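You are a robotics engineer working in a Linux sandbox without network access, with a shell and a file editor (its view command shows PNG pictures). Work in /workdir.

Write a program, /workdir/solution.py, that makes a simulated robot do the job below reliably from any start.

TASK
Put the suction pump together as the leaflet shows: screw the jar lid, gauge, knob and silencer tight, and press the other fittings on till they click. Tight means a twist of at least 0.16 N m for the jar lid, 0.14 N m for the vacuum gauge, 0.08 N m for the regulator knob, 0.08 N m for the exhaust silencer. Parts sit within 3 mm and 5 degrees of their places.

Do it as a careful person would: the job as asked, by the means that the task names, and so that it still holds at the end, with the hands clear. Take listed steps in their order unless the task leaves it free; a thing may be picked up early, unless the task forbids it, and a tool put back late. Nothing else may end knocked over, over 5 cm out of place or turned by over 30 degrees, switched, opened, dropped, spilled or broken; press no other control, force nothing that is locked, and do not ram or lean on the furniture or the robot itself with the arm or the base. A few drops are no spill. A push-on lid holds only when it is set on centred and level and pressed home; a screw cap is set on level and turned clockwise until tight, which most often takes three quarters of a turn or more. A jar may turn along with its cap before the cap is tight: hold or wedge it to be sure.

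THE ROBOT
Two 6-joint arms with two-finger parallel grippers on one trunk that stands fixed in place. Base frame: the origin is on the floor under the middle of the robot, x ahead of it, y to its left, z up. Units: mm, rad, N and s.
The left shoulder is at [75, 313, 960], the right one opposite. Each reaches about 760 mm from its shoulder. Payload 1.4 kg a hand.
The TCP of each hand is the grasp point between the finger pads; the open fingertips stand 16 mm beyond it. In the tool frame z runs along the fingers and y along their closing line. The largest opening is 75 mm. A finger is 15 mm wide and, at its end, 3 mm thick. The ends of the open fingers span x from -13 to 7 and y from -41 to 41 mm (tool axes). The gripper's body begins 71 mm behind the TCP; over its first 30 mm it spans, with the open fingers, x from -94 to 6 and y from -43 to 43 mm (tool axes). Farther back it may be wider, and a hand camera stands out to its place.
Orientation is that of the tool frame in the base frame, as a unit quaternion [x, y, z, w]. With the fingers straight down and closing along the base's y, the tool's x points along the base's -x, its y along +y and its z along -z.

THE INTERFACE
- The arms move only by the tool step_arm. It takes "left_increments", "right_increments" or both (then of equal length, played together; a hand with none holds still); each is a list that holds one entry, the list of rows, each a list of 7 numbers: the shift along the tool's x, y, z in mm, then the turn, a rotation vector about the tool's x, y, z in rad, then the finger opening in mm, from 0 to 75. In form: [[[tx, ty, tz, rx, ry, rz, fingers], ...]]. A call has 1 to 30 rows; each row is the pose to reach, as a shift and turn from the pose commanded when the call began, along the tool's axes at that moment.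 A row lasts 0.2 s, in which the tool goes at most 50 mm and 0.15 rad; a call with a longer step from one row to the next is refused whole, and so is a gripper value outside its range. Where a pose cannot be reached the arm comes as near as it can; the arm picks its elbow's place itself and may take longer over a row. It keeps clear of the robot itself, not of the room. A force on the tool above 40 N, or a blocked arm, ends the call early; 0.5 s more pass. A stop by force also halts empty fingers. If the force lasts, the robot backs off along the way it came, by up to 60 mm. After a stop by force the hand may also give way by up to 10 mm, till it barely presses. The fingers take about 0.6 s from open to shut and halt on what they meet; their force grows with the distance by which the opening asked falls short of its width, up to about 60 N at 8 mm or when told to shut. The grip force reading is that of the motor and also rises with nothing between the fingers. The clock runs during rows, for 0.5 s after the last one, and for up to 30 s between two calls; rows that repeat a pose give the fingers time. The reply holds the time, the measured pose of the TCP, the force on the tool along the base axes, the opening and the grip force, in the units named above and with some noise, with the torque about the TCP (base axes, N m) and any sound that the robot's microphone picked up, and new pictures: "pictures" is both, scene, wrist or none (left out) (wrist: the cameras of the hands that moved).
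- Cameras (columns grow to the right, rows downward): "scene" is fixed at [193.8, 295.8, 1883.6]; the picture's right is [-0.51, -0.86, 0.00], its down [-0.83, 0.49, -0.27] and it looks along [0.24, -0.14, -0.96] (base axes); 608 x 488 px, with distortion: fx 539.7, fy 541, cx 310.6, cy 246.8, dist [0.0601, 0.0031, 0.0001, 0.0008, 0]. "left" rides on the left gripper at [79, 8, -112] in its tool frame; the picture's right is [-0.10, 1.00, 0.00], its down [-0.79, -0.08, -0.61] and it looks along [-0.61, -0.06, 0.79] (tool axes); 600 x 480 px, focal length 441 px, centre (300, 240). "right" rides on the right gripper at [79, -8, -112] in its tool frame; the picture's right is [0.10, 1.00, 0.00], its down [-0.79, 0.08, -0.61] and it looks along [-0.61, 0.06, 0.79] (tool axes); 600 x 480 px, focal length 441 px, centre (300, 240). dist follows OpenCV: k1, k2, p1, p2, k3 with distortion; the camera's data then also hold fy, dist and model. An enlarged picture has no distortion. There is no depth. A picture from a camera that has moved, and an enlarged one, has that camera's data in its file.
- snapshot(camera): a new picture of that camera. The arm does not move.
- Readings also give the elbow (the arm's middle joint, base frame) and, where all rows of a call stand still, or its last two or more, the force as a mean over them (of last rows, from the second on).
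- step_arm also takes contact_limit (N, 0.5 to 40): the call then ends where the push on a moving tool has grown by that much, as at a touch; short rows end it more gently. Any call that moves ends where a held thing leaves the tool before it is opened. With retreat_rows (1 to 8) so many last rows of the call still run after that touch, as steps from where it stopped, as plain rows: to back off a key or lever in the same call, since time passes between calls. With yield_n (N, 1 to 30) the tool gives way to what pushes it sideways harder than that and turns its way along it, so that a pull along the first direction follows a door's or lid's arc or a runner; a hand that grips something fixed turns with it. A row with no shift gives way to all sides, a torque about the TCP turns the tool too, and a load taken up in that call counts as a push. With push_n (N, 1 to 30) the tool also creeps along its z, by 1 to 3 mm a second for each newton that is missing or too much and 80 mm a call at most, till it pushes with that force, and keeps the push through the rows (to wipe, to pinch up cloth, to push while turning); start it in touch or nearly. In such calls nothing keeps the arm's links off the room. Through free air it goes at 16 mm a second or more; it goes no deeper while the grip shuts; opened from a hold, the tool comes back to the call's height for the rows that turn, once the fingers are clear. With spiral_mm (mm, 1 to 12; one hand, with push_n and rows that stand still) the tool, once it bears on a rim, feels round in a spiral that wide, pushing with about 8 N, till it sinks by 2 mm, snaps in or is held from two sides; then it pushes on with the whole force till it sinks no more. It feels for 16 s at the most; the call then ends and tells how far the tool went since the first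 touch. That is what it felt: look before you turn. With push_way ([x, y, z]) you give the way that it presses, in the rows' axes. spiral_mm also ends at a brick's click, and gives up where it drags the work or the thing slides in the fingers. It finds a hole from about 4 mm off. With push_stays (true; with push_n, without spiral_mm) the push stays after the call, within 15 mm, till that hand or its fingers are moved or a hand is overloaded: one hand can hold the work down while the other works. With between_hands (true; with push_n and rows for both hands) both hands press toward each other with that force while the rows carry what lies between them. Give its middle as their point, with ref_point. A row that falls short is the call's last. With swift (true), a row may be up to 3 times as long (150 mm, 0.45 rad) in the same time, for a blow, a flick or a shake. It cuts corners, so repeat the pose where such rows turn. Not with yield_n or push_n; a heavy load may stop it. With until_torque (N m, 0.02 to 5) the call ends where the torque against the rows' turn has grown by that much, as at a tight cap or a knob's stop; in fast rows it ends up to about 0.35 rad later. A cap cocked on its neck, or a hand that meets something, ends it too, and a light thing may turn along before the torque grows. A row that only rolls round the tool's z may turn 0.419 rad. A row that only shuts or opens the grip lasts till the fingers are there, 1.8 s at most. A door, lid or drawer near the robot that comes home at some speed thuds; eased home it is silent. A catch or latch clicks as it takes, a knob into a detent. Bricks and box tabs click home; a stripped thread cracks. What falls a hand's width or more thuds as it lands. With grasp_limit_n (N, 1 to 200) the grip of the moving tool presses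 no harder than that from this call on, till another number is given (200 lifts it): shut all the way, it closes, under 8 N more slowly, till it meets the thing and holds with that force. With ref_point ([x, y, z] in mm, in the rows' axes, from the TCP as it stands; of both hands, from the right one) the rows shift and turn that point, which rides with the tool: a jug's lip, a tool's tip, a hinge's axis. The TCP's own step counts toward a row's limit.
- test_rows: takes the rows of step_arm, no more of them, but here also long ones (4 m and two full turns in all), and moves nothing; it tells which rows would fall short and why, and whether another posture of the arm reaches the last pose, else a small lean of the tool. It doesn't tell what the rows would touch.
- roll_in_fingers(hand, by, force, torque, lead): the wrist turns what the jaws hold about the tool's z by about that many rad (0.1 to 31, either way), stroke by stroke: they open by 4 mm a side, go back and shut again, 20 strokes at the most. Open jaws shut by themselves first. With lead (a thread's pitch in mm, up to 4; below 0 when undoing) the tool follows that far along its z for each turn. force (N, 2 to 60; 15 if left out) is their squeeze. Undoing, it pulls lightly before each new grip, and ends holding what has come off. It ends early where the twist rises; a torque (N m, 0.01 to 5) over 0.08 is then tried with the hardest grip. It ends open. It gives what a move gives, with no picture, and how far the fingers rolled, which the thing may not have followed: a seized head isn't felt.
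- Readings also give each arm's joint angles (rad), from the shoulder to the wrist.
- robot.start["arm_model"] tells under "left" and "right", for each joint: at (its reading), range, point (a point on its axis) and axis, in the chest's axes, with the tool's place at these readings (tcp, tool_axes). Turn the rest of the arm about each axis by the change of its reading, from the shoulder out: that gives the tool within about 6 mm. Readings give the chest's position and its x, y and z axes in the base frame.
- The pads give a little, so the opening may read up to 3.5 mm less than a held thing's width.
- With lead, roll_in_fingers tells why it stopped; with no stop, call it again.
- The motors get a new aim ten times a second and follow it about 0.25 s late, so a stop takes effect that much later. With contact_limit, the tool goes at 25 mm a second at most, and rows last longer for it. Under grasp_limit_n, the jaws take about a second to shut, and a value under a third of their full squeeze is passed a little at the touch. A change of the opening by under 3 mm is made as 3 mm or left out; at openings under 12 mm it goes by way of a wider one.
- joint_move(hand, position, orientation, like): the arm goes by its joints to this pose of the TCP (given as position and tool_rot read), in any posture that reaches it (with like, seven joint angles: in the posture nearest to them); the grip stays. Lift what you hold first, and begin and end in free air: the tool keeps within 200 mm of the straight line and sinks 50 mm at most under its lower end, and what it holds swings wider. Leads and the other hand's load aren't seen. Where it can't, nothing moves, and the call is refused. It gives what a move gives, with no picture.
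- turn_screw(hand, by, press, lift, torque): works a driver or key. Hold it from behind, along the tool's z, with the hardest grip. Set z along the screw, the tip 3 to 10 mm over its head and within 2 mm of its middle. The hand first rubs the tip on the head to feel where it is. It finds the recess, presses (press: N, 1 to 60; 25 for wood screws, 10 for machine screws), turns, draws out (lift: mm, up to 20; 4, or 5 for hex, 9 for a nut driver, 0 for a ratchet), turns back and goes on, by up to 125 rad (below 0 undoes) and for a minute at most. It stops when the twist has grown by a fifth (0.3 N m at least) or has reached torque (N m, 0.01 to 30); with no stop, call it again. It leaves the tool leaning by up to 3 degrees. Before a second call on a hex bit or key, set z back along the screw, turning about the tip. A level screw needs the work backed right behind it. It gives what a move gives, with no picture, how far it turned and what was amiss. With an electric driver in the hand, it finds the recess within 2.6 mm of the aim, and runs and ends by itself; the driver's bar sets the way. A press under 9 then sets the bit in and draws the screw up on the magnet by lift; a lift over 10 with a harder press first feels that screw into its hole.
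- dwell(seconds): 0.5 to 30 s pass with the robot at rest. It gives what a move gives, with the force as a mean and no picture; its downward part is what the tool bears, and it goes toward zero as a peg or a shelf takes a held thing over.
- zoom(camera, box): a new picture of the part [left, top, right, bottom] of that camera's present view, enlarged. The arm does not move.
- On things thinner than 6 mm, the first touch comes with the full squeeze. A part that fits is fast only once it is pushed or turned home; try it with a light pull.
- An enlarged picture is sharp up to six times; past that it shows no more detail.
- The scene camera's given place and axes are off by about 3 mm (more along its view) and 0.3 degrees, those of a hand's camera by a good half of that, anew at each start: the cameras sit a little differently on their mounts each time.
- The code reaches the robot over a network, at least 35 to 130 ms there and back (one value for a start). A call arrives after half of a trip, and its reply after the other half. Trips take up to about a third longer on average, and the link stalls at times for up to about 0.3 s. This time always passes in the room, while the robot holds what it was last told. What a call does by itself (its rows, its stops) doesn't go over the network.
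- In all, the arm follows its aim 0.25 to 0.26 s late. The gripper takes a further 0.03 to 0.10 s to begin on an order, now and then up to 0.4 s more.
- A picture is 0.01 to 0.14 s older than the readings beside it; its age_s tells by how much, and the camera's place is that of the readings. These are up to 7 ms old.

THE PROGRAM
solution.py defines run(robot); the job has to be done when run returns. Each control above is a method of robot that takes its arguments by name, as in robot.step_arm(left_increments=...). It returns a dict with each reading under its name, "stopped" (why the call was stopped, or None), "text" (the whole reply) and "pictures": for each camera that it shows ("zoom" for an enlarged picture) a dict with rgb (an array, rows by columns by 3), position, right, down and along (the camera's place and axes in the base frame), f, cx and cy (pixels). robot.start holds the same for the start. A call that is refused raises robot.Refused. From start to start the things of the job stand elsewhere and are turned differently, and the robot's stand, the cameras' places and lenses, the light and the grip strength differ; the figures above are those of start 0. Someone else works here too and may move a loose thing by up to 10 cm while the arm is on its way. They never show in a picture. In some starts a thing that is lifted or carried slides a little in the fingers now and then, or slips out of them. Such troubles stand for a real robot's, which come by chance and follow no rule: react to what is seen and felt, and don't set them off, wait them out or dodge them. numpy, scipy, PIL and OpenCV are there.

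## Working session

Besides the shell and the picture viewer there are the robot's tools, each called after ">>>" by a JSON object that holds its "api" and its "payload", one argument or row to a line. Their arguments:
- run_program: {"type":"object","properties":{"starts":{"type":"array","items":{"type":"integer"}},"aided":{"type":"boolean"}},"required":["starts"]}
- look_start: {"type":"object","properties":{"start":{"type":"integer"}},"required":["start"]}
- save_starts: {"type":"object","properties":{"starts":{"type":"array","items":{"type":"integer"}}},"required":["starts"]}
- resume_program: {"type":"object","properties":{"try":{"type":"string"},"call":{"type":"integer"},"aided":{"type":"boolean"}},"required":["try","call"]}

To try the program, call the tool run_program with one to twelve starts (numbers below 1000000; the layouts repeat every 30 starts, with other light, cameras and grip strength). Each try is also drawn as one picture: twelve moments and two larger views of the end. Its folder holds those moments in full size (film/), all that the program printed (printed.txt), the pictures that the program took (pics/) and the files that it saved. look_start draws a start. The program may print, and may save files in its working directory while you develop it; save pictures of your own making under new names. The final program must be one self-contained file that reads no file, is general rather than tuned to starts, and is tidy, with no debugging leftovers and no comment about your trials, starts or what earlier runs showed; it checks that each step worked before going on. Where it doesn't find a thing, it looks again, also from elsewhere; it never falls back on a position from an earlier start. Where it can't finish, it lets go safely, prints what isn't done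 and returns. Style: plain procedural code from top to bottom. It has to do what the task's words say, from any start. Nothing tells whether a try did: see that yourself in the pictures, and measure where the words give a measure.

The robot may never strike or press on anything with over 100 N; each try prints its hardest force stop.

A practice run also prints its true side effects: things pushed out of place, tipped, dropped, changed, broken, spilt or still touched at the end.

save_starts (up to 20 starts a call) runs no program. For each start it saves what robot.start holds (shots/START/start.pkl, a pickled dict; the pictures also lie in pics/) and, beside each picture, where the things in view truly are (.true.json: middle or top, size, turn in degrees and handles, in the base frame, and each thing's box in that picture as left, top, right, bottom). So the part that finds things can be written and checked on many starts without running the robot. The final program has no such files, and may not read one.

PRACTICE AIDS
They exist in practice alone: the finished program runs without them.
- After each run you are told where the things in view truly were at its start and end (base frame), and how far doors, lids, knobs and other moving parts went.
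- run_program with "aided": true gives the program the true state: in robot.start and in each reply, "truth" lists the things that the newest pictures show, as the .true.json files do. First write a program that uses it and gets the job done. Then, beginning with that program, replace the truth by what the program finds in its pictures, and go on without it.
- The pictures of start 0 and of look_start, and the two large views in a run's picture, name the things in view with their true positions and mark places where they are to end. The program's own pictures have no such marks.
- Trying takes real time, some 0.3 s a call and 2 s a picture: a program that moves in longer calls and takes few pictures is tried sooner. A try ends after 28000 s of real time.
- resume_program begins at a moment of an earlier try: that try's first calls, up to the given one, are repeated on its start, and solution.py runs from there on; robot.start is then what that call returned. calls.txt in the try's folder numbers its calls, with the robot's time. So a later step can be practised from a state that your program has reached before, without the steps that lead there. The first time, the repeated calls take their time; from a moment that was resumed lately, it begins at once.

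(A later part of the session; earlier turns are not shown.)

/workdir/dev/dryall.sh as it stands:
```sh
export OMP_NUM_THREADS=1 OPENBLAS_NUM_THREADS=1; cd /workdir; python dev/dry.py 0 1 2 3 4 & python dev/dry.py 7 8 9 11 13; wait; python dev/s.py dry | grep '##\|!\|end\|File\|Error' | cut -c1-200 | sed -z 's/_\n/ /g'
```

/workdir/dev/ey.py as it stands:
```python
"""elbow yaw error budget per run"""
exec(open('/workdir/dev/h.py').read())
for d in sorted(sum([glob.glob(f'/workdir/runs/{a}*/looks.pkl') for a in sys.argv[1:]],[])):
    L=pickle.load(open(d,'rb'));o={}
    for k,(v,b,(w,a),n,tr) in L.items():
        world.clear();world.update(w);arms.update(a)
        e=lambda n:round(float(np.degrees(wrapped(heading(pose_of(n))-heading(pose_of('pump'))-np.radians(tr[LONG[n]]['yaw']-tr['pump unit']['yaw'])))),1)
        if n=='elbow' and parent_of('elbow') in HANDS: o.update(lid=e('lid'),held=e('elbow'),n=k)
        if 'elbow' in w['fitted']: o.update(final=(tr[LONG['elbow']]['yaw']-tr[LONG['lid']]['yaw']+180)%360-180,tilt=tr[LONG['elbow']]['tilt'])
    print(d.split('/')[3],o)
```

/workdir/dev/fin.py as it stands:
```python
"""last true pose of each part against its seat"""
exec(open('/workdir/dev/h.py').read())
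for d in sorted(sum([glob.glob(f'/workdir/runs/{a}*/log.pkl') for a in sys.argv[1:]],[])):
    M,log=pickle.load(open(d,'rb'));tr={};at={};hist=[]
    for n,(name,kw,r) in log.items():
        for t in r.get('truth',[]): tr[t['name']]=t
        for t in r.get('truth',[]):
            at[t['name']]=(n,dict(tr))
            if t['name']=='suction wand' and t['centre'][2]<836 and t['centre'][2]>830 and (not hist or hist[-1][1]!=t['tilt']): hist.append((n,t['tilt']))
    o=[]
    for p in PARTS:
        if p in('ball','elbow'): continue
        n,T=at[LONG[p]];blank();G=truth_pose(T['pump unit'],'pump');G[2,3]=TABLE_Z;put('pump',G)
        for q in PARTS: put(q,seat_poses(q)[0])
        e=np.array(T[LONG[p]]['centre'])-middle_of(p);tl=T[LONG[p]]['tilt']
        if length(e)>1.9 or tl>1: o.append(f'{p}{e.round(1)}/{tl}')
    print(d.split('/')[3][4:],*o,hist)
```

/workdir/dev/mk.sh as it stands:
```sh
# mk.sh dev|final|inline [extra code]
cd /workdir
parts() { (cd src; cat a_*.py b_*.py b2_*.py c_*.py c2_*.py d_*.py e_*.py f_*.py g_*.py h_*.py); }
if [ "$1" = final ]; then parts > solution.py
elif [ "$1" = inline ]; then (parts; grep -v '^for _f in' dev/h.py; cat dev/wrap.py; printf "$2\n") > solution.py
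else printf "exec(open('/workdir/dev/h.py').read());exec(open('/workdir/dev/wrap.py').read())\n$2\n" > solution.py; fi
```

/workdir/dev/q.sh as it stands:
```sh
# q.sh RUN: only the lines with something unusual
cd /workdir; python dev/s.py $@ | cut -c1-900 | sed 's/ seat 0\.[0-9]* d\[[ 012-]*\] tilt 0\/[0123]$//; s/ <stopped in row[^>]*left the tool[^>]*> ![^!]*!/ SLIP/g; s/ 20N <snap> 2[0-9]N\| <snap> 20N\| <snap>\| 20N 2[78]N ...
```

```bash
cd /workdir && bash dev/dryall.sh
```

```text
## dry0  615 #270 end; real 27 []
## dry11  614 #268 end; real 24 []
## dry13  607 #258 end; real 22 []
## dry1  683 #285 end; real 35 []
## dry2  663 #285 end; real 46 []
## dry3 453s #202 holster: !no grasp suits it! SEARCH#202 SEARCH#202
509s #224 wand: !, leeway / 3)!
  File "/workdir/src/f_plan.py", line 191, in seat_choices
  File "/workdir/src/f_plan.py", line 182, in seat_costs
  File "/workdir/src/f_plan.py", line 74, in seat_poses
  File "/workdir/src/c_vision.py", line 60, in pose_of
    return pose_of(parent_of(name), view) @ world["things"][name]["pose"] !'holster'!
 509 #224 end; real 13 ['holster', 'wand', 'handle']
## dry4  604 #269 end; real 20 []
## dry7  590 #257 end; real 20 []
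## dry8  583 #253 end; real 25 []
## dry9  655 #285 end; real 23 []
```

```bash
cd /workdir && rm -rf src_054 && cp -r src src_054 && bash dev/mk.sh inline && python -c "import ast;ast.parse(open('solution.py').read())" && df -h . | tail -1
```

```text
/dev/vda        252G  8.7G   73G  11% /
```

>>> {"api": "run_program", "payload": {
  "starts": [182,185,186,189,191,192,194,196,197,199],
  "aided": true
}}

```text
start 182: the program ran to its end; ended at 1378 s after 629 calls; force stops 0; side effects: none; picture: runs/054_start182/film.png
truly, at the start (base frame, mm): pump unit middle [493.0, -3.0, 799.0], turned -87.0 degrees; collection jar middle [477.0, 376.0, 794.0], turned -99.0 degrees; float cage middle [591.0, 189.0, 764.0], turned 2.0 degrees; float ball middle [393.0, 212.0, 753.0], turned -89.0 degrees; jar gasket middle [391.0, 297.0, 756.0], turned -89.0 degrees; wand holster middle [571.0, 285.0, 783.0], turned 10.0 degrees; suction wand middle [486.0, -383.0, 813.0], turned -92.0 degrees; jar lid middle [384.0, 376.0, 764.0], turned -89.0 degrees; patient elbow middle [296.0, 234.0, 757.0], turned -89.0 degrees; bacteria filter middle [510.0, -324.0, 763.0], turned 48.0 degrees; link pipe middle [302.0, -277.0, 752.0], turned 170.0 degrees; vacuum gauge middle [394.0, -295.0, 759.0], turned -92.0 degrees; regulator knob middle [434.0, -369.0, 758.0], turned 99.0 degrees; exhaust silencer middle [379.0, -237.0, 757.0], turned 94.0 degrees; carrying handle middle [453.0, -278.0, 752.0], turned -86.0 degrees; fittings tray middle [389.0, -295.0, 762.0], turned -92.0 degrees
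truly, at the end (base frame, mm): pump unit middle [493.0, -3.0, 799.0], turned -87.0 degrees; collection jar middle [489.0, 86.0, 810.0], turned -87.0 degrees; float cage middle [489.0, 85.0, 848.0], turned -7.0 degrees; suction wand middle [542.0, 111.0, 833.0], turned 90.0 degrees; jar lid middle [489.0, 86.0, 870.0], turned 48.0 degrees; bacteria filter middle [493.0, 2.0, 867.0], turned 121.0 degrees; link pipe middle [491.0, 43.0, 900.0], turned -87.0 degrees; vacuum gauge middle [457.0, -107.0, 858.0], turned -79.0 degrees; regulator knob middle [445.0, -43.0, 857.0], turned 148.0 degrees; exhaust silencer middle [523.0, -109.0, 863.0], turned -52.0 degrees; carrying handle middle [556.0, -45.0, 877.0], turned 93.0 degrees; jar tray middle [395.0, 297.0, 752.0], turned -89.0 degrees; fittings tray middle [389.0, -294.0, 762.0], turned -92.0 degrees

start 185: the program ran to its end; ended at 1537 s after 743 calls; force stops 0; side effects: none; picture: runs/054_start185/film.png
truly, at the start (base frame, mm): pump unit middle [518.0, 47.0, 799.0], turned 18.0 degrees; collection jar middle [527.0, 337.0, 794.0], turned 34.0 degrees; float cage middle [645.0, 234.0, 764.0], turned 175.0 degrees; float ball middle [439.0, 260.0, 753.0], turned -92.0 degrees; jar gasket middle [443.0, 345.0, 756.0], turned -92.0 degrees; wand holster middle [626.0, 292.0, 783.0], turned -173.0 degrees; suction wand middle [551.0, -322.0, 813.0], turned -86.0 degrees; jar lid middle [441.0, 425.0, 764.0], turned -92.0 degrees; patient elbow middle [344.0, 289.0, 757.0], turned -92.0 degrees; bacteria filter middle [461.0, -268.0, 767.0], turned 162.0 degrees; link pipe middle [304.0, -252.0, 766.0], turned -115.0 degrees; vacuum gauge middle [388.0, -258.0, 759.0],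 turned -56.0 degrees; regulator knob middle [483.0, -359.0, 758.0], turned 18.0 degrees; exhaust silencer middle [360.0, -157.0, 757.0], turned -25.0 degrees; carrying handle middle [587.0, -162.0, 775.0], turned -118.0 degrees; fittings tray middle [446.0, -244.0, 762.0], turned -86.0 degrees
truly, at the end (base frame, mm): pump unit middle [518.0, 47.0, 799.0], turned 18.0 degrees; collection jar middle [434.0, 20.0, 810.0], turned 18.0 degrees; suction wand middle [396.0, 64.0, 833.0], turned -38.0 degrees; jar lid middle [434.0, 20.0, 870.0], turned 33.0 degrees; patient elbow middle [449.0, -2.0, 889.0], turned 35.0 degrees; bacteria filter middle [513.0, 46.0, 867.0], turned -134.0 degrees; link pipe middle [474.0, 33.0, 901.0], turned 18.0 degrees; vacuum gauge middle [628.0, 39.0, 858.0], turned -24.0 degrees; regulator knob middle [570.0, 12.0, 857.0], turned 67.0 degrees; exhaust silencer middle [613.0, 104.0, 863.0], turned -30.0 degrees; carrying handle middle [542.0, 118.0, 877.0], turned 18.0 degrees; jar tray middle [447.0, 345.0, 752.0], turned -92.0 degrees; fittings tray middle [446.0, -244.0, 762.0], turned -86.0 degrees

start 186: the program ran to its end; ended at 1634 s after 748 calls; force stops 0; side effects: none; picture: runs/054_start186/film.png
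truly, at the start (base frame, mm): pump unit middle [484.0, 79.0, 799.0], turned 173.0 degrees; collection jar middle [596.0, 481.0, 794.0], turned -90.0 degrees; float cage middle [671.0, 360.0, 764.0], turned -154.0 degrees; jar gasket middle [501.0, 401.0, 756.0], turned -90.0 degrees; wand holster middle [689.0, 282.0, 783.0], turned -169.0 degrees; suction wand middle [601.0, -289.0, 813.0], turned -84.0 degrees; jar lid middle [496.0, 481.0, 764.0], turned -90.0 degrees; patient elbow middle [404.0, 342.0, 757.0], turned -90.0 degrees; bacteria filter middle [492.0, -283.0, 767.0], turned -43.0 degrees; link pipe middle [408.0, -236.0, 752.0], turned 3.0 degrees; vacuum gauge middle [506.0, -184.0, 759.0], turned -171.0 degrees; regulator knob middle [427.0, -153.0, 758.0], turned 97.0 degrees; exhaust silencer middle [559.0, -314.0, 756.0], turned -33.0 degrees; carrying handle middle [601.0, -124.0, 775.0], turned 21.0 degrees; jar tray middle [506.0, 401.0, 752.0], turned -90.0 degrees; fittings tray middle [492.0, -215.0, 762.0], turned -84.0 degrees
truly, at the end (base frame, mm): pump unit middle [484.0, 79.0, 799.0], turned 173.0 degrees; collection jar middle [572.0, 67.0, 810.0], turned -97.0 degrees; float cage middle [573.0, 67.0, 848.0], turned -180.0 degrees; wand holster middle [589.0, 11.0, 802.0], turned -151.0 degrees; suction wand middle [589.0, 10.0, 833.0], turned -17.0 degrees; jar lid middle [572.0, 67.0, 870.0], turned 54.0 degrees; patient elbow middle [594.0, 52.0, 889.0], turned 55.0 degrees; bacteria filter middle [489.0, 78.0, 867.0], turned 26.0 degrees; link pipe middle [530.0, 72.0, 900.0], turned 172.0 degrees; regulator knob middle [453.0, 133.0, 857.0], turned 121.0 degrees; carrying handle middle [432.0, 25.0, 877.0], turned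 -7.0 degrees; jar tray middle [505.0, 400.0, 752.0], turned -90.0 degrees

start 189: the program ran to its end; ended at 1504 s after 693 calls; force stops 0; side effects: none; picture: runs/054_start189/film.png
truly, at the start (base frame, mm): pump unit middle [585.0, 19.0, 799.0], turned 161.0 degrees; collection jar middle [584.0, 443.0, 794.0], turned -86.0 degrees; float cage middle [571.0, 350.0, 768.0], turned 134.0 degrees; float ball middle [500.0, 272.0, 753.0], turned -86.0 degrees; jar gasket middle [495.0, 356.0, 756.0], turned -86.0 degrees; wand holster middle [722.0, 303.0, 783.0], turned 153.0 degrees; suction wand middle [603.0, -335.0, 813.0], turned -90.0 degrees; jar lid middle [484.0, 436.0, 764.0], turned -86.0 degrees; patient elbow middle [403.0, 290.0, 757.0], turned -86.0 degrees; bacteria filter middle [465.0, -191.0, 767.0], turned 3.0 degrees; link pipe middle [400.0, -359.0, 766.0], turned -119.0 degrees; vacuum gauge middle [551.0, -262.0, 759.0], turned -167.0 degrees; regulator knob middle [367.0, -251.0, 758.0], turned -85.0 degrees; exhaust silencer middle [531.0, -167.0, 756.0], turned -167.0 degrees; carrying handle middle [541.0, -361.0, 775.0], turned 105.0 degrees; fittings tray middle [503.0, -250.0, 762.0], turned -90.0 degrees
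truly, at the end (base frame, mm): pump unit middle [477.0, 53.0, 799.0], turned 173.0 degrees; collection jar middle [564.0, 43.0, 810.0], turned -96.0 degrees; float cage middle [564.0, 44.0, 848.0], turned 114.0 degrees; wand holster middle [582.0, -13.0, 802.0], turned 174.0 degrees; suction wand middle [582.0, -13.0, 833.0], turned -51.0 degrees; jar lid middle [564.0, 43.0, 870.0], turned 53.0 degrees; patient elbow middle [585.0, 27.0, 889.0], turned 51.0 degrees; bacteria filter middle [482.0, 52.0, 867.0], turned 72.0 degrees; link pipe middle [522.0, 47.0, 900.0], turned 173.0 degrees; carrying handle middle [425.0, -2.0, 877.0], turned 173.0 degrees; jar tray middle [499.0, 356.0, 752.0], turned -86.0 degrees; fittings tray middle [502.0, -250.0, 762.0], turned -90.0 degrees

start 191: the program ran to its end; ended at 1297 s after 584 calls; force stops 0; side effects: none; picture: runs/054_start191/film.png
truly, at the start (base frame, mm): pump unit middle [346.0, 140.0, 799.0], turned -90.0 degrees; collection jar middle [485.0, 534.0, 794.0], turned -91.0 degrees; float cage middle [584.0, 394.0, 764.0], turned 103.0 degrees; float ball middle [388.0, 370.0, 753.0], turned -91.0 degrees; jar gasket middle [389.0, 455.0, 756.0], turned -91.0 degrees; wand holster middle [584.0, 568.0, 783.0], turned -152.0 degrees; suction wand middle [549.0, -235.0, 813.0], turned -89.0 degrees; jar lid middle [385.0, 535.0, 764.0], turned -91.0 degrees; patient elbow middle [292.0, 396.0, 757.0], turned -91.0 degrees; bacteria filter middle [421.0, -60.0, 767.0], turned 45.0 degrees; link pipe middle [380.0, -163.0, 752.0], turned -71.0 degrees; vacuum gauge middle [457.0, -202.0, 759.0], turned 120.0 degrees; regulator knob middle [311.0, -100.0, 758.0], turned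 74.0 degrees; exhaust silencer middle [526.0, -161.0, 757.0], turned -153.0 degrees; carrying handle middle [523.0, -62.0, 752.0], turned -4.0 degrees; jar tray middle [394.0, 455.0, 752.0], turned -91.0 degrees
truly, at the end (base frame, mm): pump unit middle [345.0, 140.0, 799.0], turned -91.0 degrees; wand holster middle [400.0, 251.0, 802.0], turned 88.0 degrees; suction wand middle [400.0, 250.0, 833.0], turned -89.0 degrees; jar lid middle [346.0, 227.0, 870.0], turned 44.0 degrees; patient elbow middle [364.0, 208.0, 889.0], turned 42.0 degrees; bacteria filter middle [345.0, 145.0, 867.0], turned 28.0 degrees; link pipe middle [346.0, 186.0, 900.0], turned -91.0 degrees; vacuum gauge middle [302.0, 38.0, 858.0], turned 150.0 degrees; regulator knob middle [295.0, 102.0, 857.0], turned 88.0 degrees; exhaust silencer middle [368.0, 31.0, 863.0], turned -42.0 degrees; carrying handle middle [405.0, 94.0, 877.0], turned 89.0 degrees; jar tray middle [393.0, 454.0, 752.0], turned -91.0 degrees

start 192: the program ran to its end; ended at 1322 s after 624 calls; force stops 0; side effects: none; picture: runs/054_start192/film.png
truly, at the start (base frame, mm): pump unit middle [529.0, 104.0, 799.0], turned 84.0 degrees; collection jar middle [524.0, 505.0, 794.0], turned -88.0 degrees; float cage middle [641.0, 304.0, 764.0], turned 43.0 degrees; float ball middle [434.0, 337.0, 753.0], turned -88.0 degrees; jar gasket middle [432.0, 422.0, 756.0], turned -88.0 degrees; wand holster middle [548.0, 419.0, 786.0], turned -51.0 degrees; suction wand middle [553.0, -285.0, 813.0], turned -90.0 degrees; jar lid middle [424.0, 502.0, 764.0], turned -88.0 degrees; patient elbow middle [337.0, 360.0, 757.0], turned -88.0 degrees; bacteria filter middle [505.0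, -131.0, 767.0], turned -87.0 degrees; link pipe middle [582.0, -256.0, 766.0], turned 179.0 degrees; vacuum gauge middle [484.0, -212.0, 759.0], turned -57.0 degrees; regulator knob middle [414.0, -263.0, 758.0], turned 171.0 degrees; exhaust silencer middle [574.0, -299.0, 757.0], turned 148.0 degrees; carrying handle middle [318.0, -312.0, 775.0], turned 11.0 degrees; jar tray middle [437.0, 422.0, 752.0], turned -88.0 degrees
truly, at the end (base frame, mm): pump unit middle [529.0, 104.0, 799.0], turned 84.0 degrees; collection jar middle [520.0, 17.0, 810.0], turned -96.0 degrees; float cage middle [520.0, 17.0, 848.0], turned 8.0 degrees; wand holster middle [464.0, -2.0, 802.0], turned -57.0 degrees; suction wand middle [463.0, -2.0, 833.0], turned -53.0 degrees; jar lid middle [520.0, 17.0, 870.0], turned 25.0 degrees; patient elbow middle [531.0, -7.0, 889.0], turned 26.0 degrees; bacteria filter middle [528.0, 99.0, 867.0], turned -2.0 degrees; link pipe middle [524.0, 58.0, 900.0], turned 84.0 degrees; vacuum gauge middle [581.0, 202.0, 858.0], turned -17.0 degrees; regulator knob middle [582.0, 137.0, 857.0], turned -150.0 degrees; exhaust silencer middle [515.0, 214.0, 863.0], turned -114.0 degrees; carrying handle middle [473.0, 155.0, 877.0], turned 84.0 degrees; jar tray middle [435.0, 422.0, 752.0], turned -89.0 degrees

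start 194: the program ran to its end; ended at 1284 s after 601 calls; force stops 0; side effects: none; picture: runs/054_start194/film.png
truly, at the start (base frame, mm): pump unit middle [443.0, 102.0, 799.0], turned -101.0 degrees; collection jar middle [504.0, 487.0, 794.0], turned -87.0 degrees; float cage middle [547.0, 316.0, 768.0], turned -16.0 degrees; float ball middle [417.0, 318.0, 753.0], turned -87.0 degrees; jar gasket middle [413.0, 403.0, 756.0], turned -87.0 degrees; wand holster middle [549.0, 430.0, 786.0], turned -90.0 degrees; suction wand middle [542.0, -305.0, 813.0], turned -87.0 degrees; jar lid middle [404.0, 483.0, 764.0], turned -87.0 degrees; patient elbow middle [319.0, 338.0, 757.0], turned -87.0 degrees; bacteria filter middle [407.0, -211.0, 767.0], turned 152.0 degrees; link pipe middle [300.0, -191.0, 766.0], turned 167.0 degrees; vacuum gauge middle [334.0, -306.0, 759.0], turned 104.0 degrees; regulator knob middle [538.0, -264.0, 758.0], turned 82.0 degrees; exhaust silencer middle [405.0, -295.0, 757.0], turned -90.0 degrees; carrying handle middle [556.0, -209.0, 775.0], turned 21.0 degrees; jar tray middle [418.0, 403.0, 752.0], turned -87.0 degrees
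truly, at the end (base frame, mm): pump unit middle [443.0, 102.0, 799.0], turned -101.0 degrees; collection jar middle [459.0, 188.0, 810.0], turned -100.0 degrees; wand holster middle [517.0, 202.0, 802.0], turned -131.0 degrees; suction wand middle [517.0, 202.0, 833.0], turned -52.0 degrees; jar lid middle [459.0, 188.0, 870.0], turned 49.0 degrees; patient elbow middle [479.0, 171.0, 889.0], turned 49.0 degrees; bacteria filter middle [444.0, 107.0, 867.0], turned -113.0 degrees; link pipe middle [451.0, 147.0, 900.0], turned -100.0 degrees; vacuum gauge middle [382.0, 10.0, 858.0], turned 152.0 degrees; regulator knob middle [386.0, 74.0, 857.0], turned 41.0 degrees; exhaust silencer middle [446.0, -9.0, 863.0], turned -3.0 degrees; carrying handle middle [493.0, 46.0, 877.0], turned 79.0 degrees; jar tray middle [417.0, 403.0, 752.0], turned -87.0 degrees; fittings tray middle [438.0, -229.0, 762.0], turned -86.0 degrees

start 196: the program ran to its end; ended at 1321 s after 635 calls; force stops 0; side effects: none; picture: runs/054_start196/film.png
truly, at the start (base frame, mm): pump unit middle [435.0, 71.0, 799.0], turned 18.0 degrees; collection jar middle [535.0, 432.0, 794.0], turned 123.0 degrees; float cage middle [642.0, 317.0, 764.0], turned -3.0 degrees; float ball middle [422.0, 286.0, 753.0], turned -94.0 degrees; jar gasket middle [428.0, 371.0, 756.0], turned -94.0 degrees; wand holster middle [628.0, 501.0, 783.0], turned 179.0 degrees; suction wand middle [529.0, -296.0, 813.0], turned -95.0 degrees; jar lid middle [428.0, 451.0, 764.0], turned -94.0 degrees; patient elbow middle [328.0, 317.0, 757.0], turned -94.0 degrees; bacteria filter middle [463.0, -147.0, 767.0], turned 153.0 degrees; link pipe middle [421.0, -298.0, 752.0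], turned -177.0 degrees; vacuum gauge middle [316.0, -304.0, 759.0], turned -11.0 degrees; regulator knob middle [401.0, -161.0, 758.0], turned 153.0 degrees; exhaust silencer middle [490.0, -215.0, 756.0], turned 163.0 degrees; carrying handle middle [539.0, -167.0, 777.0], turned -95.0 degrees; jar tray middle [433.0, 371.0, 752.0], turned -94.0 degrees
truly, at the end (base frame, mm): pump unit middle [435.0, 69.0, 799.0], turned 17.0 degrees; collection jar middle [350.0, 43.0, 810.0], turned 17.0 degrees; wand holster middle [312.0, 89.0, 802.0], turned 106.0 degrees; suction wand middle [311.0, 89.0, 833.0], turned -51.0 degrees; jar lid middle [350.0, 43.0, 870.0], turned 17.0 degrees; patient elbow middle [358.0, 18.0, 889.0], turned 17.0 degrees; bacteria filter middle [430.0, 68.0, 867.0], turned -175.0 degrees; link pipe middle [390.0, 56.0, 900.0], turned 17.0 degrees; vacuum gauge middle [544.0, 59.0, 858.0], turned 66.0 degrees; regulator knob middle [485.0, 33.0, 857.0], turned 159.0 degrees; exhaust silencer middle [531.0, 124.0, 863.0], turned -144.0 degrees; carrying handle middle [460.0, 140.0, 877.0], turned -163.0 degrees; jar tray middle [432.0, 371.0, 752.0], turned -94.0 degrees; fittings tray middle [437.0, -204.0, 762.0], turned -95.0 degrees

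start 197: the program ran to its end; ended at 1291 s after 610 calls; force stops 0; side effects: none; picture: runs/054_start197/film.png
truly, at the start (base frame, mm): pump unit middle [437.0, 19.0, 799.0], turned 171.0 degrees; collection jar middle [486.0, 395.0, 794.0], turned -91.0 degrees; float cage middle [614.0, 238.0, 764.0], turned -22.0 degrees; float ball middle [390.0, 231.0, 753.0], turned -91.0 degrees; jar gasket middle [390.0, 316.0, 756.0], turned -91.0 degrees; wand holster middle [530.0, 323.0, 786.0], turned 28.0 degrees; suction wand middle [519.0, -397.0, 813.0], turned -92.0 degrees; jar lid middle [386.0, 396.0, 764.0], turned -91.0 degrees; patient elbow middle [293.0, 257.0, 757.0], turned -91.0 degrees; bacteria filter middle [429.0, -224.0, 768.0], turned -92.0 degrees; link pipe middle [309.0, -241.0, 752.0], turned -98.0 degrees; vacuum gauge middle [370.0, -257.0, 759.0], turned 177.0 degrees; regulator knob middle [364.0, -360.0, 758.0], turned -166.0 degrees; exhaust silencer middle [317.0, -351.0, 756.0], turned 92.0 degrees; carrying handle middle [464.0, -357.0, 752.0], turned 179.0 degrees; fittings tray middle [421.0, -309.0, 762.0], turned -92.0 degrees
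truly, at the end (base frame, mm): pump unit middle [437.0, 19.0, 799.0], turned 171.0 degrees; collection jar middle [523.0, 4.0, 810.0], turned -99.0 degrees; float cage middle [523.0, 4.0, 848.0], turned -58.0 degrees; wand holster middle [539.0, -52.0, 802.0], turned 49.0 degrees; suction wand middle [538.0, -51.0, 833.0], turned -12.0 degrees; jar lid middle [523.0, 4.0, 870.0], turned 36.0 degrees; patient elbow middle [539.0, -17.0, 889.0], turned 35.0 degrees; bacteria filter middle [442.0, 18.0, 867.0], turned -71.0 degrees; link pipe middle [482.0, 11.0, 900.0], turned 171.0 degrees; vacuum gauge middle [343.0, 76.0, 858.0], turned -132.0 degrees; regulator knob middle [407.0, 74.0, 857.0], turned -98.0 degrees; exhaust silencer middle [327.0, 12.0, 863.0], turned -125.0 degrees; carrying handle middle [383.0, -33.0, 877.0], turned -9.0 degrees; jar tray middle [395.0, 316.0, 752.0], turned -91.0 degrees; fittings tray middle [421.0, -308.0, 762.0], turned -92.0 degrees

start 199: the program ran to its end; ended at 1464 s after 694 calls; force stops 0; side effects: none; picture: runs/054_start199/film.png
truly, at the start (base frame, mm): pump unit middle [445.0, 160.0, 799.0], turned -83.0 degrees; collection jar middle [486.0, 523.0, 794.0], turned 106.0 degrees; float cage middle [602.0, 365.0, 764.0], turned 37.0 degrees; float ball middle [384.0, 365.0, 753.0], turned -90.0 degrees; jar gasket middle [383.0, 450.0, 756.0], turned -90.0 degrees; wand holster middle [589.0, 489.0, 783.0], turned 105.0 degrees; suction wand middle [480.0, -253.0, 813.0], turned -97.0 degrees; jar lid middle [378.0, 530.0, 764.0], turned -90.0 degrees; patient elbow middle [287.0, 390.0, 757.0], turned -90.0 degrees; bacteria filter middle [445.0, -66.0, 767.0], turned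 -6.0 degrees; link pipe middle [302.0, -132.0, 752.0], turned 123.0 degrees; vacuum gauge middle [283.0, -231.0, 759.0], turned 162.0 degrees; regulator knob middle [382.0, -267.0, 758.0], turned -157.0 degrees; exhaust silencer middle [490.0, -215.0, 756.0], turned 43.0 degrees; carrying handle middle [496.0, -124.0, 777.0], turned -97.0 degrees; fittings tray middle [391.0, -156.0, 762.0], turned -97.0 degrees
truly, at the end (base frame, mm): pump unit middle [445.0, 160.0, 799.0], turned -83.0 degrees; collection jar middle [434.0, 248.0, 810.0], turned 97.0 degrees; wand holster middle [485.0, 278.0, 802.0], turned 6.0 degrees; suction wand middle [485.0, 277.0, 833.0], turned -54.0 degrees; jar lid middle [434.0, 248.0, 870.0], turned 49.0 degrees; patient elbow middle [454.0, 230.0, 889.0], turned 47.0 degrees; bacteria filter middle [444.0, 165.0, 867.0], turned 18.0 degrees; link pipe middle [439.0, 206.0, 900.0], turned -83.0 degrees; vacuum gauge middle [415.0, 54.0, 858.0], turned 159.0 degrees; regulator knob middle [399.0, 116.0, 857.0], turned -99.0 degrees; exhaust silencer middle [481.0, 56.0, 863.0], turned -137.0 degrees; carrying handle middle [509.0, 122.0, 877.0], turned -83.0 degrees; jar tray middle [388.0, 449.0, 752.0], turned -90.0 degrees
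```

```bash
cd /workdir && export OMP_NUM_THREADS=1 OPENBLAS_NUM_THREADS=1; bash dev/q.sh 054; python dev/fin.py 054; python dev/ey.py 054
```

```text
## 054_start182 165 #80 survey [] []
1200s #555 handle: r2/-70(hand over twice) R#563 L#571 R#582 in14 20N 25N 30N 31N in16 20N 25N 30N 31N in11
The pump is assembled.
1378 #629 end; real 1928 in calls 1517
## 054_start185 169 #80 survey [] []
The pump is assembled.
1536 #743 end; real 2176 in calls 1770
## 054_start186 170 #80 survey [] []
170s #80 jar: l0/30 !the jar doesn't show where it was! {True 4 d[ 1 -1 2] tilt 1/0 [602, 413, 794] 0} l0/30 L#98 in1 seat 0.39 NO d[-1 1 0] tilt 0/0
1105s #498 holster: l0/55 L#508 MISS[ 8.9 -7.5 26.5] MISS[ 9.3 -4.4 26.2] MISS[11. -2.1 28.5] MISS[10.9 -5.6 27.3] in3
1206s #548 pipe: r3/-110(hand over) R#555 L#566 in7 20N 25N 30N
1282s #586 wand: r0/48 R#593 in3 seat 0.66 NO d[-1 1 0] tilt 0/3 !it isn't on its seat! SEARCH#615 {True 4 d[0 1 0] tilt 3/3 [589, 11, 833] 3} r0/48 R#629 in3 seat 0.70 NO d[-1 1 0] tilt 0/4 !it isn't on its seat! SEARCH#653 {True 4 d[-1 1 0] tilt 4/4 [589, 11, 833] 4} r0/48 R#668 in3 seat 0.58 NO d[0 1 0] tilt 0/4 !it isn't on its seat! SEARCH#689 {True 4 d[0 1 0] tilt 4/4 [588, 11, 833] 4} r0/48 R#707 in4
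The pump is assembled.
1634 #748 end; real 2168 in calls 1744
## 054_start189 171 #80 survey [] [] <towed left 2 [540.  32. 802.] [564.0, 25.0, 799.0]> <towed left 2 [520.  38. 802.] [544.0, 32.0, 799.0]> <towed left 2 [496.  39. 802.] [517.0, 38.0, 799.0]> <towed left 2 [469.  50. 802.] [495.0, 46.0, 799.0]> <towed left 2 [450.  56. 802.] [477.0, 53.0, 799.0]>
642s #319 silencer: r4/-130(hand over) !it has shifted! r3/-70(hand over) !it has shifted! r4/-150(hand over) R#329 L#338 in1 st:l/0/180 T726 T731
The pump is assembled.
1504 #693 end; real 1981 in calls 1592
## 054_start191 176 #80 survey [] []
1024s #452 pipe: r2/-90(hand over) R#458 L#469 in10 38N in10 38N in6
The pump is assembled.
1296 #584 end; real 1848 in calls 1464
## 054_start192 168 #80 survey [] []
The pump is assembled.
1322 #624 end; real 1829 in calls 1444
## 054_start194 167 #80 survey [] []
1191s #555 handle: r0/40 !the handle doesn't show where it was! {True 4 d[-2 -1 3] tilt 86/87 [551, -190, 757] 87} r2/-90(hand over) R#575 L#585 in4
The pump is assembled.
1284 #601 end; real 1821 in calls 1419
## 054_start196 164 #80 survey [] []
164s #80 jar: l0/20 L#86 in8 19N 28N
287s #145 gasket: l0/10 L#151 in2 20N 28N seat 0.55 d[3 0 1] tilt 0/0
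563s #280 knob: r0/20 !the knob doesn't show where it was! {True 4 d[ 1 0 -1] tilt 2/0 [385, -113, 758] 0} r0/20 R#297 in7 st:l/30/135 T2154 T2155
814s #385 gauge: r0/40 R#392 in3 !it holds fast in its seat! st:l/40/120 T722 T723
The pump is assembled.
1321 #635 end; real 1819 in calls 1419
## 054_start197 162 #80 survey [] []
162s #80 jar: l0/30 !the jar doesn't show where it was! {True 4 d[ 0 -1 1] tilt 0/0 [456, 391, 794] 0} l0/30 L#96 in1
1072s #502 pipe: r3/-90(hand over) !the pipe doesn't show where it was! {True 4 d[ 2 -1 -2] tilt 96/97 [309, -240, 752] 97} r3/-110(hand over) R#519 L#528 in6 20N 25N 30N
The pump is assembled.
1291 #610 end; real 1763 in calls 1346
## 054_start199 164 #80 survey [] []
398s #205 silencer: l3/90(hand over) l3/90(hand over) !the fingers closed to 1 mm, which isn't its width! l3/90(hand over) l3/90(hand over) !the silencer doesn't show where it was! {True 4 d[ 1 -1 0] tilt 92/90 [509, -240, 757] 90} r3/-90(hand over) !the silencer doesn't show where it was! SLIP SEARCH#233 {True 28 d[ 1 -1 0] tilt 95/90 [515, -186, 757] 90} r3/-90(hand over) R#299 L#309 in2 st:l/20/135 T725 T732
705s #359 knob: r0/30 !it has shifted! r0/30 R#369 in8 st:l/0/180 T2159 T2162
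934s #441 gauge: r0/20 !the gauge doesn't show where it was! {True 4 d[-1 -2 1] tilt 1/0 [306, -222, 759] 0} r0/20 R#457 in2 st:l/10/180 T725 T727
1117s #526 filter: l0/20 !the filter doesn't show where it was! {True 4 d[-1 0 1] tilt 1/0 [448, -40, 767] 0} l0/20 L#546 in9
1230s #578 pipe: r2/110(hand over) !it has shifted! r2/110(hand over) R#590 L#598 in5
1304s #616 wand: l0/63 !the wand doesn't show where it was! {True 4 d[-2 0 1] tilt 3/2 [502, -219, 813] 2} l0/55 L#639 in2
1388s #658 handle: r2/55(hand over) !it has shifted! r1/55(hand over) R#667 L#675 in6
The pump is assembled.
1464 #694 end; real 1991 in calls 1538
start182 [(544, 0)]
start185 [(679, 0)]
start186 cage[ 1.9 -1.3 -0.3]/0 gasket[ 1.9 -1.3 -0.8]/0 wand[ 0.6 -1.8 -0.3]/2 [(605, 3), (639, 0), (643, 4), (678, 1), (679, 4), (716, 2)]
start189 wand[ 0.6  1.2 -0.3]/3 [(660, 3)]
start191 [(535, 0)]
start192 [(578, 0)]
start194 gasket[-1.8 -0.2 -0.8]/0 [(545, 1), (547, 0)]
start196 [(572, 1), (573, 0), (575, 1), (576, 0)]
start197 [(564, 1), (566, 0)]
start199 wand[ 0.  -0.5 -0.3]/3 [(647, 1), (648, 0), (649, 3)]
054_start182 {'lid': 0.2, 'held': -0.4, 'n': 424, 'final': 1.0, 'tilt': 0}
054_start185 {'lid': 0.4, 'held': -0.7, 'n': 565, 'final': 2.0, 'tilt': 0}
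054_start186 {'lid': 1.1, 'held': 0.1, 'n': 455, 'final': 1.0, 'tilt': 0}
054_start189 {'lid': -0.1, 'held': 0.8, 'n': 537, 'final': -2.0, 'tilt': 0}
054_start191 {'lid': -3.3, 'held': -0.8, 'n': 395, 'final': -2.0, 'tilt': 0}
054_start192 {'lid': 0.7, 'held': 0.3, 'n': 461, 'final': 1.0, 'tilt': 1}
054_start194 {'lid': 0.0, 'held': -0.3, 'n': 419, 'final': 0.0, 'tilt': 0}
054_start196 {'lid': 0.0, 'held': -0.3, 'n': 453, 'final': 0.0, 'tilt': 0}
054_start197 {'lid': -0.5, 'held': 0.6, 'n': 439, 'final': -1.0, 'tilt': 0}
054_start199 {'lid': -1.8, 'held': -0.5, 'n': 507, 'final': -2.0, 'tilt': 0}
```

```bash
cd /workdir && bash dev/mk.sh final && cp solution.py final_055.py && wc -l solution.py && awk 'length>120' solution.py; python /tmp/cmp.py 2>&1 | tail -5; grep -n "open(\|pickle\|truth\|import " solution.py; grep -n "#" solution.py | cut -c1-170; python -c "import solution; print(solution.PARTS)"
```

```text
2660 solution.py
Traceback (most recent call last):
  File "/tmp/cmp.py", line 13, in <module>
    if k.isupper() and not eq(A[k],B[k]): print('DIFF',k)
                                   ~^^^
KeyError: 'AFTER'
5:from itertools import combinations, product
7:import cv2
8:import numpy as np
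9:from scipy.ndimage import gaussian_filter
10:from scipy.optimize import minimize
11:from scipy.spatial.transform import Rotation
13:# ---------------------------------------------------------------- poses and arm kinematics
163:# ---------------------------------------------------------------- shapes of the things
373:# Sections of a finger from root to tip: place along the tool's z, front and back along its x, inner and outer face.
392:# For each colour class, in logarithms: red over green, blue over green and brightness, then the spreads of these.
394:    (-0.005, 0.000, 4.45, 0.008, 0.007, 0.28),  # bare
395:    (-0.310, 0.040, 4.15, 0.050, 0.012, 0.30),  # teal
396:    (0.030, -0.052, 4.50, 0.015, 0.014, 0.35),  # cream
397:    (-0.020, 0.030, 3.45, 0.025, 0.025, 0.30),  # dark
398:    (-0.390, 0.420, 3.85, 0.125, 0.075, 0.40),  # blue
399:    (0.240, -0.750, 4.05, 0.040, 0.170, 0.40),  # brass
400:    (0.023, 0.006, 4.65, 0.010, 0.008, 0.38),  # white
401:    (-0.055, 0.050, 4.00, 0.025, 0.011, 0.28),  # grey
402:    (-0.070, 0.058, 4.38, 0.035, 0.011, 0.17),  # glass
403:    (0.920, -0.080, 3.90, 0.160, 0.040, 0.30),  # red
404:    (0.570, -0.510, 4.10, 0.080, 0.080, 0.28),  # orange
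405:    (0.170, -0.850, 4.13, 0.050, 0.220, 0.40),  # yellow
406:    (-0.570, -0.360, 3.80, 0.110, 0.075, 0.36),  # green
407:    (0.130, 0.400, 4.05, 0.065, 0.060, 0.28),  # purple
408:    (-0.180, 0.110, 4.42, 0.030, 0.018, 0.32),  # sky
409:    (0.300, -0.700, 4.00, 0.060, 0.170, 0.35),  # bronze
410:    (-0.020, 0.020, 4.30, 0.050, 0.030, 0.50),  # steel
411:    (-0.010, 0.010, 3.40, 0.025, 0.020, 0.27),  # black
412:    (-0.120, 0.025, 3.65, 0.080, 0.022, 0.35),  # case
413:    (-0.050, 0.046, 3.55, 0.060, 0.016, 0.35),  # slate
416:# ---------------------------------------------------------------- what is known about the scene
421:# Each arm's calibration: its joints' offsets, play and sag, the camera's place on the hand, the arm's on the trunk.
496:# ---------------------------------------------------------------- pictures and outlines
651:# ---------------------------------------------------------------- fitting shapes to pictures
778:# ---------------------------------------------------------------- searching for things
931:# ---------------------------------------------------------------- searching for what has fallen
1063:# ---------------------------------------------------------------- reach and clearance
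1207:# ---------------------------------------------------------------- moving the arms
1210:# How far a joint trails its command through friction, and how much that and its droop grow with the weight's lever.
1410:# ---------------------------------------------------------------- looking round
1412:# Places of the left hand (x, y, z; yaw, lean and side tilt in degrees) from which its camera scans the table.
1575:# ---------------------------------------------------------------- how each part is held and where it goes
1580:# The ways of changing the grasp on a part, best first, with how often it passes from hand to hand.
1857:# ---------------------------------------------------------------- changing the grasp
1974:# ---------------------------------------------------------------- looking closely
2088:# ---------------------------------------------------------------- fine moves
2129:# ---------------------------------------------------------------- taking and letting go
2335:# ---------------------------------------------------------------- putting on
2337:TIGHT = 0.3  # The growth of torque (N m) that means a tight thread.
2338:TWIST = 1250  # The squeeze times width (N mm) under which the pads slip at about twice that torque.
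2521:# ---------------------------------------------------------------- the job
('jar', 'cage', 'ball', 'gasket', 'lid', 'silencer', 'knob', 'gauge', 'elbow', 'filter', 'holster', 'pipe', 'wand', 'handle')
```

```bash
cd /workdir && cat > dev/lint.py <<'E'
import ast,builtins,symtable,collections
s=open('/workdir/solution.py').read();t=ast.parse(s)
loads=collections.Counter(n.id for n in ast.walk(t) if isinstance(n,ast.Name) and isinstance(n.ctx,ast.Load))
top=symtable.symtable(s,'s','exec');names={x.get_name() for x in top.get_symbols() if x.is_assigned() or x.is_imported() or x.is_namespace()}
print('unused',[n for n in names if not loads[n]])
def walk(tb):
    for x in tb.get_symbols():
        if x.is_global() and x.is_referenced() and x.get_name() not in names and not hasattr(builtins,x.get_name()): print('undefined',tb.get_name(),x.get_name())
    for c in tb.get_children(): walk(c)
walk(top)
for f in t.body:
    if isinstance(f,ast.FunctionDef):
        L={n.id for n in ast.walk(f) if isinstance(n,ast.Name) and isinstance(n.ctx,ast.Load)}
        S={n.id for n in ast.walk(f) if isinstance(n,ast.Name) and isinstance(n.ctx,ast.Store)}|{a.arg for a in f.args.args}
        if S-L-{'_'}: print('unused local',f.name,S-L-{'_'})
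E
python dev/lint.py; rm -rf __pycache__
```

```text
unused ['run']
```

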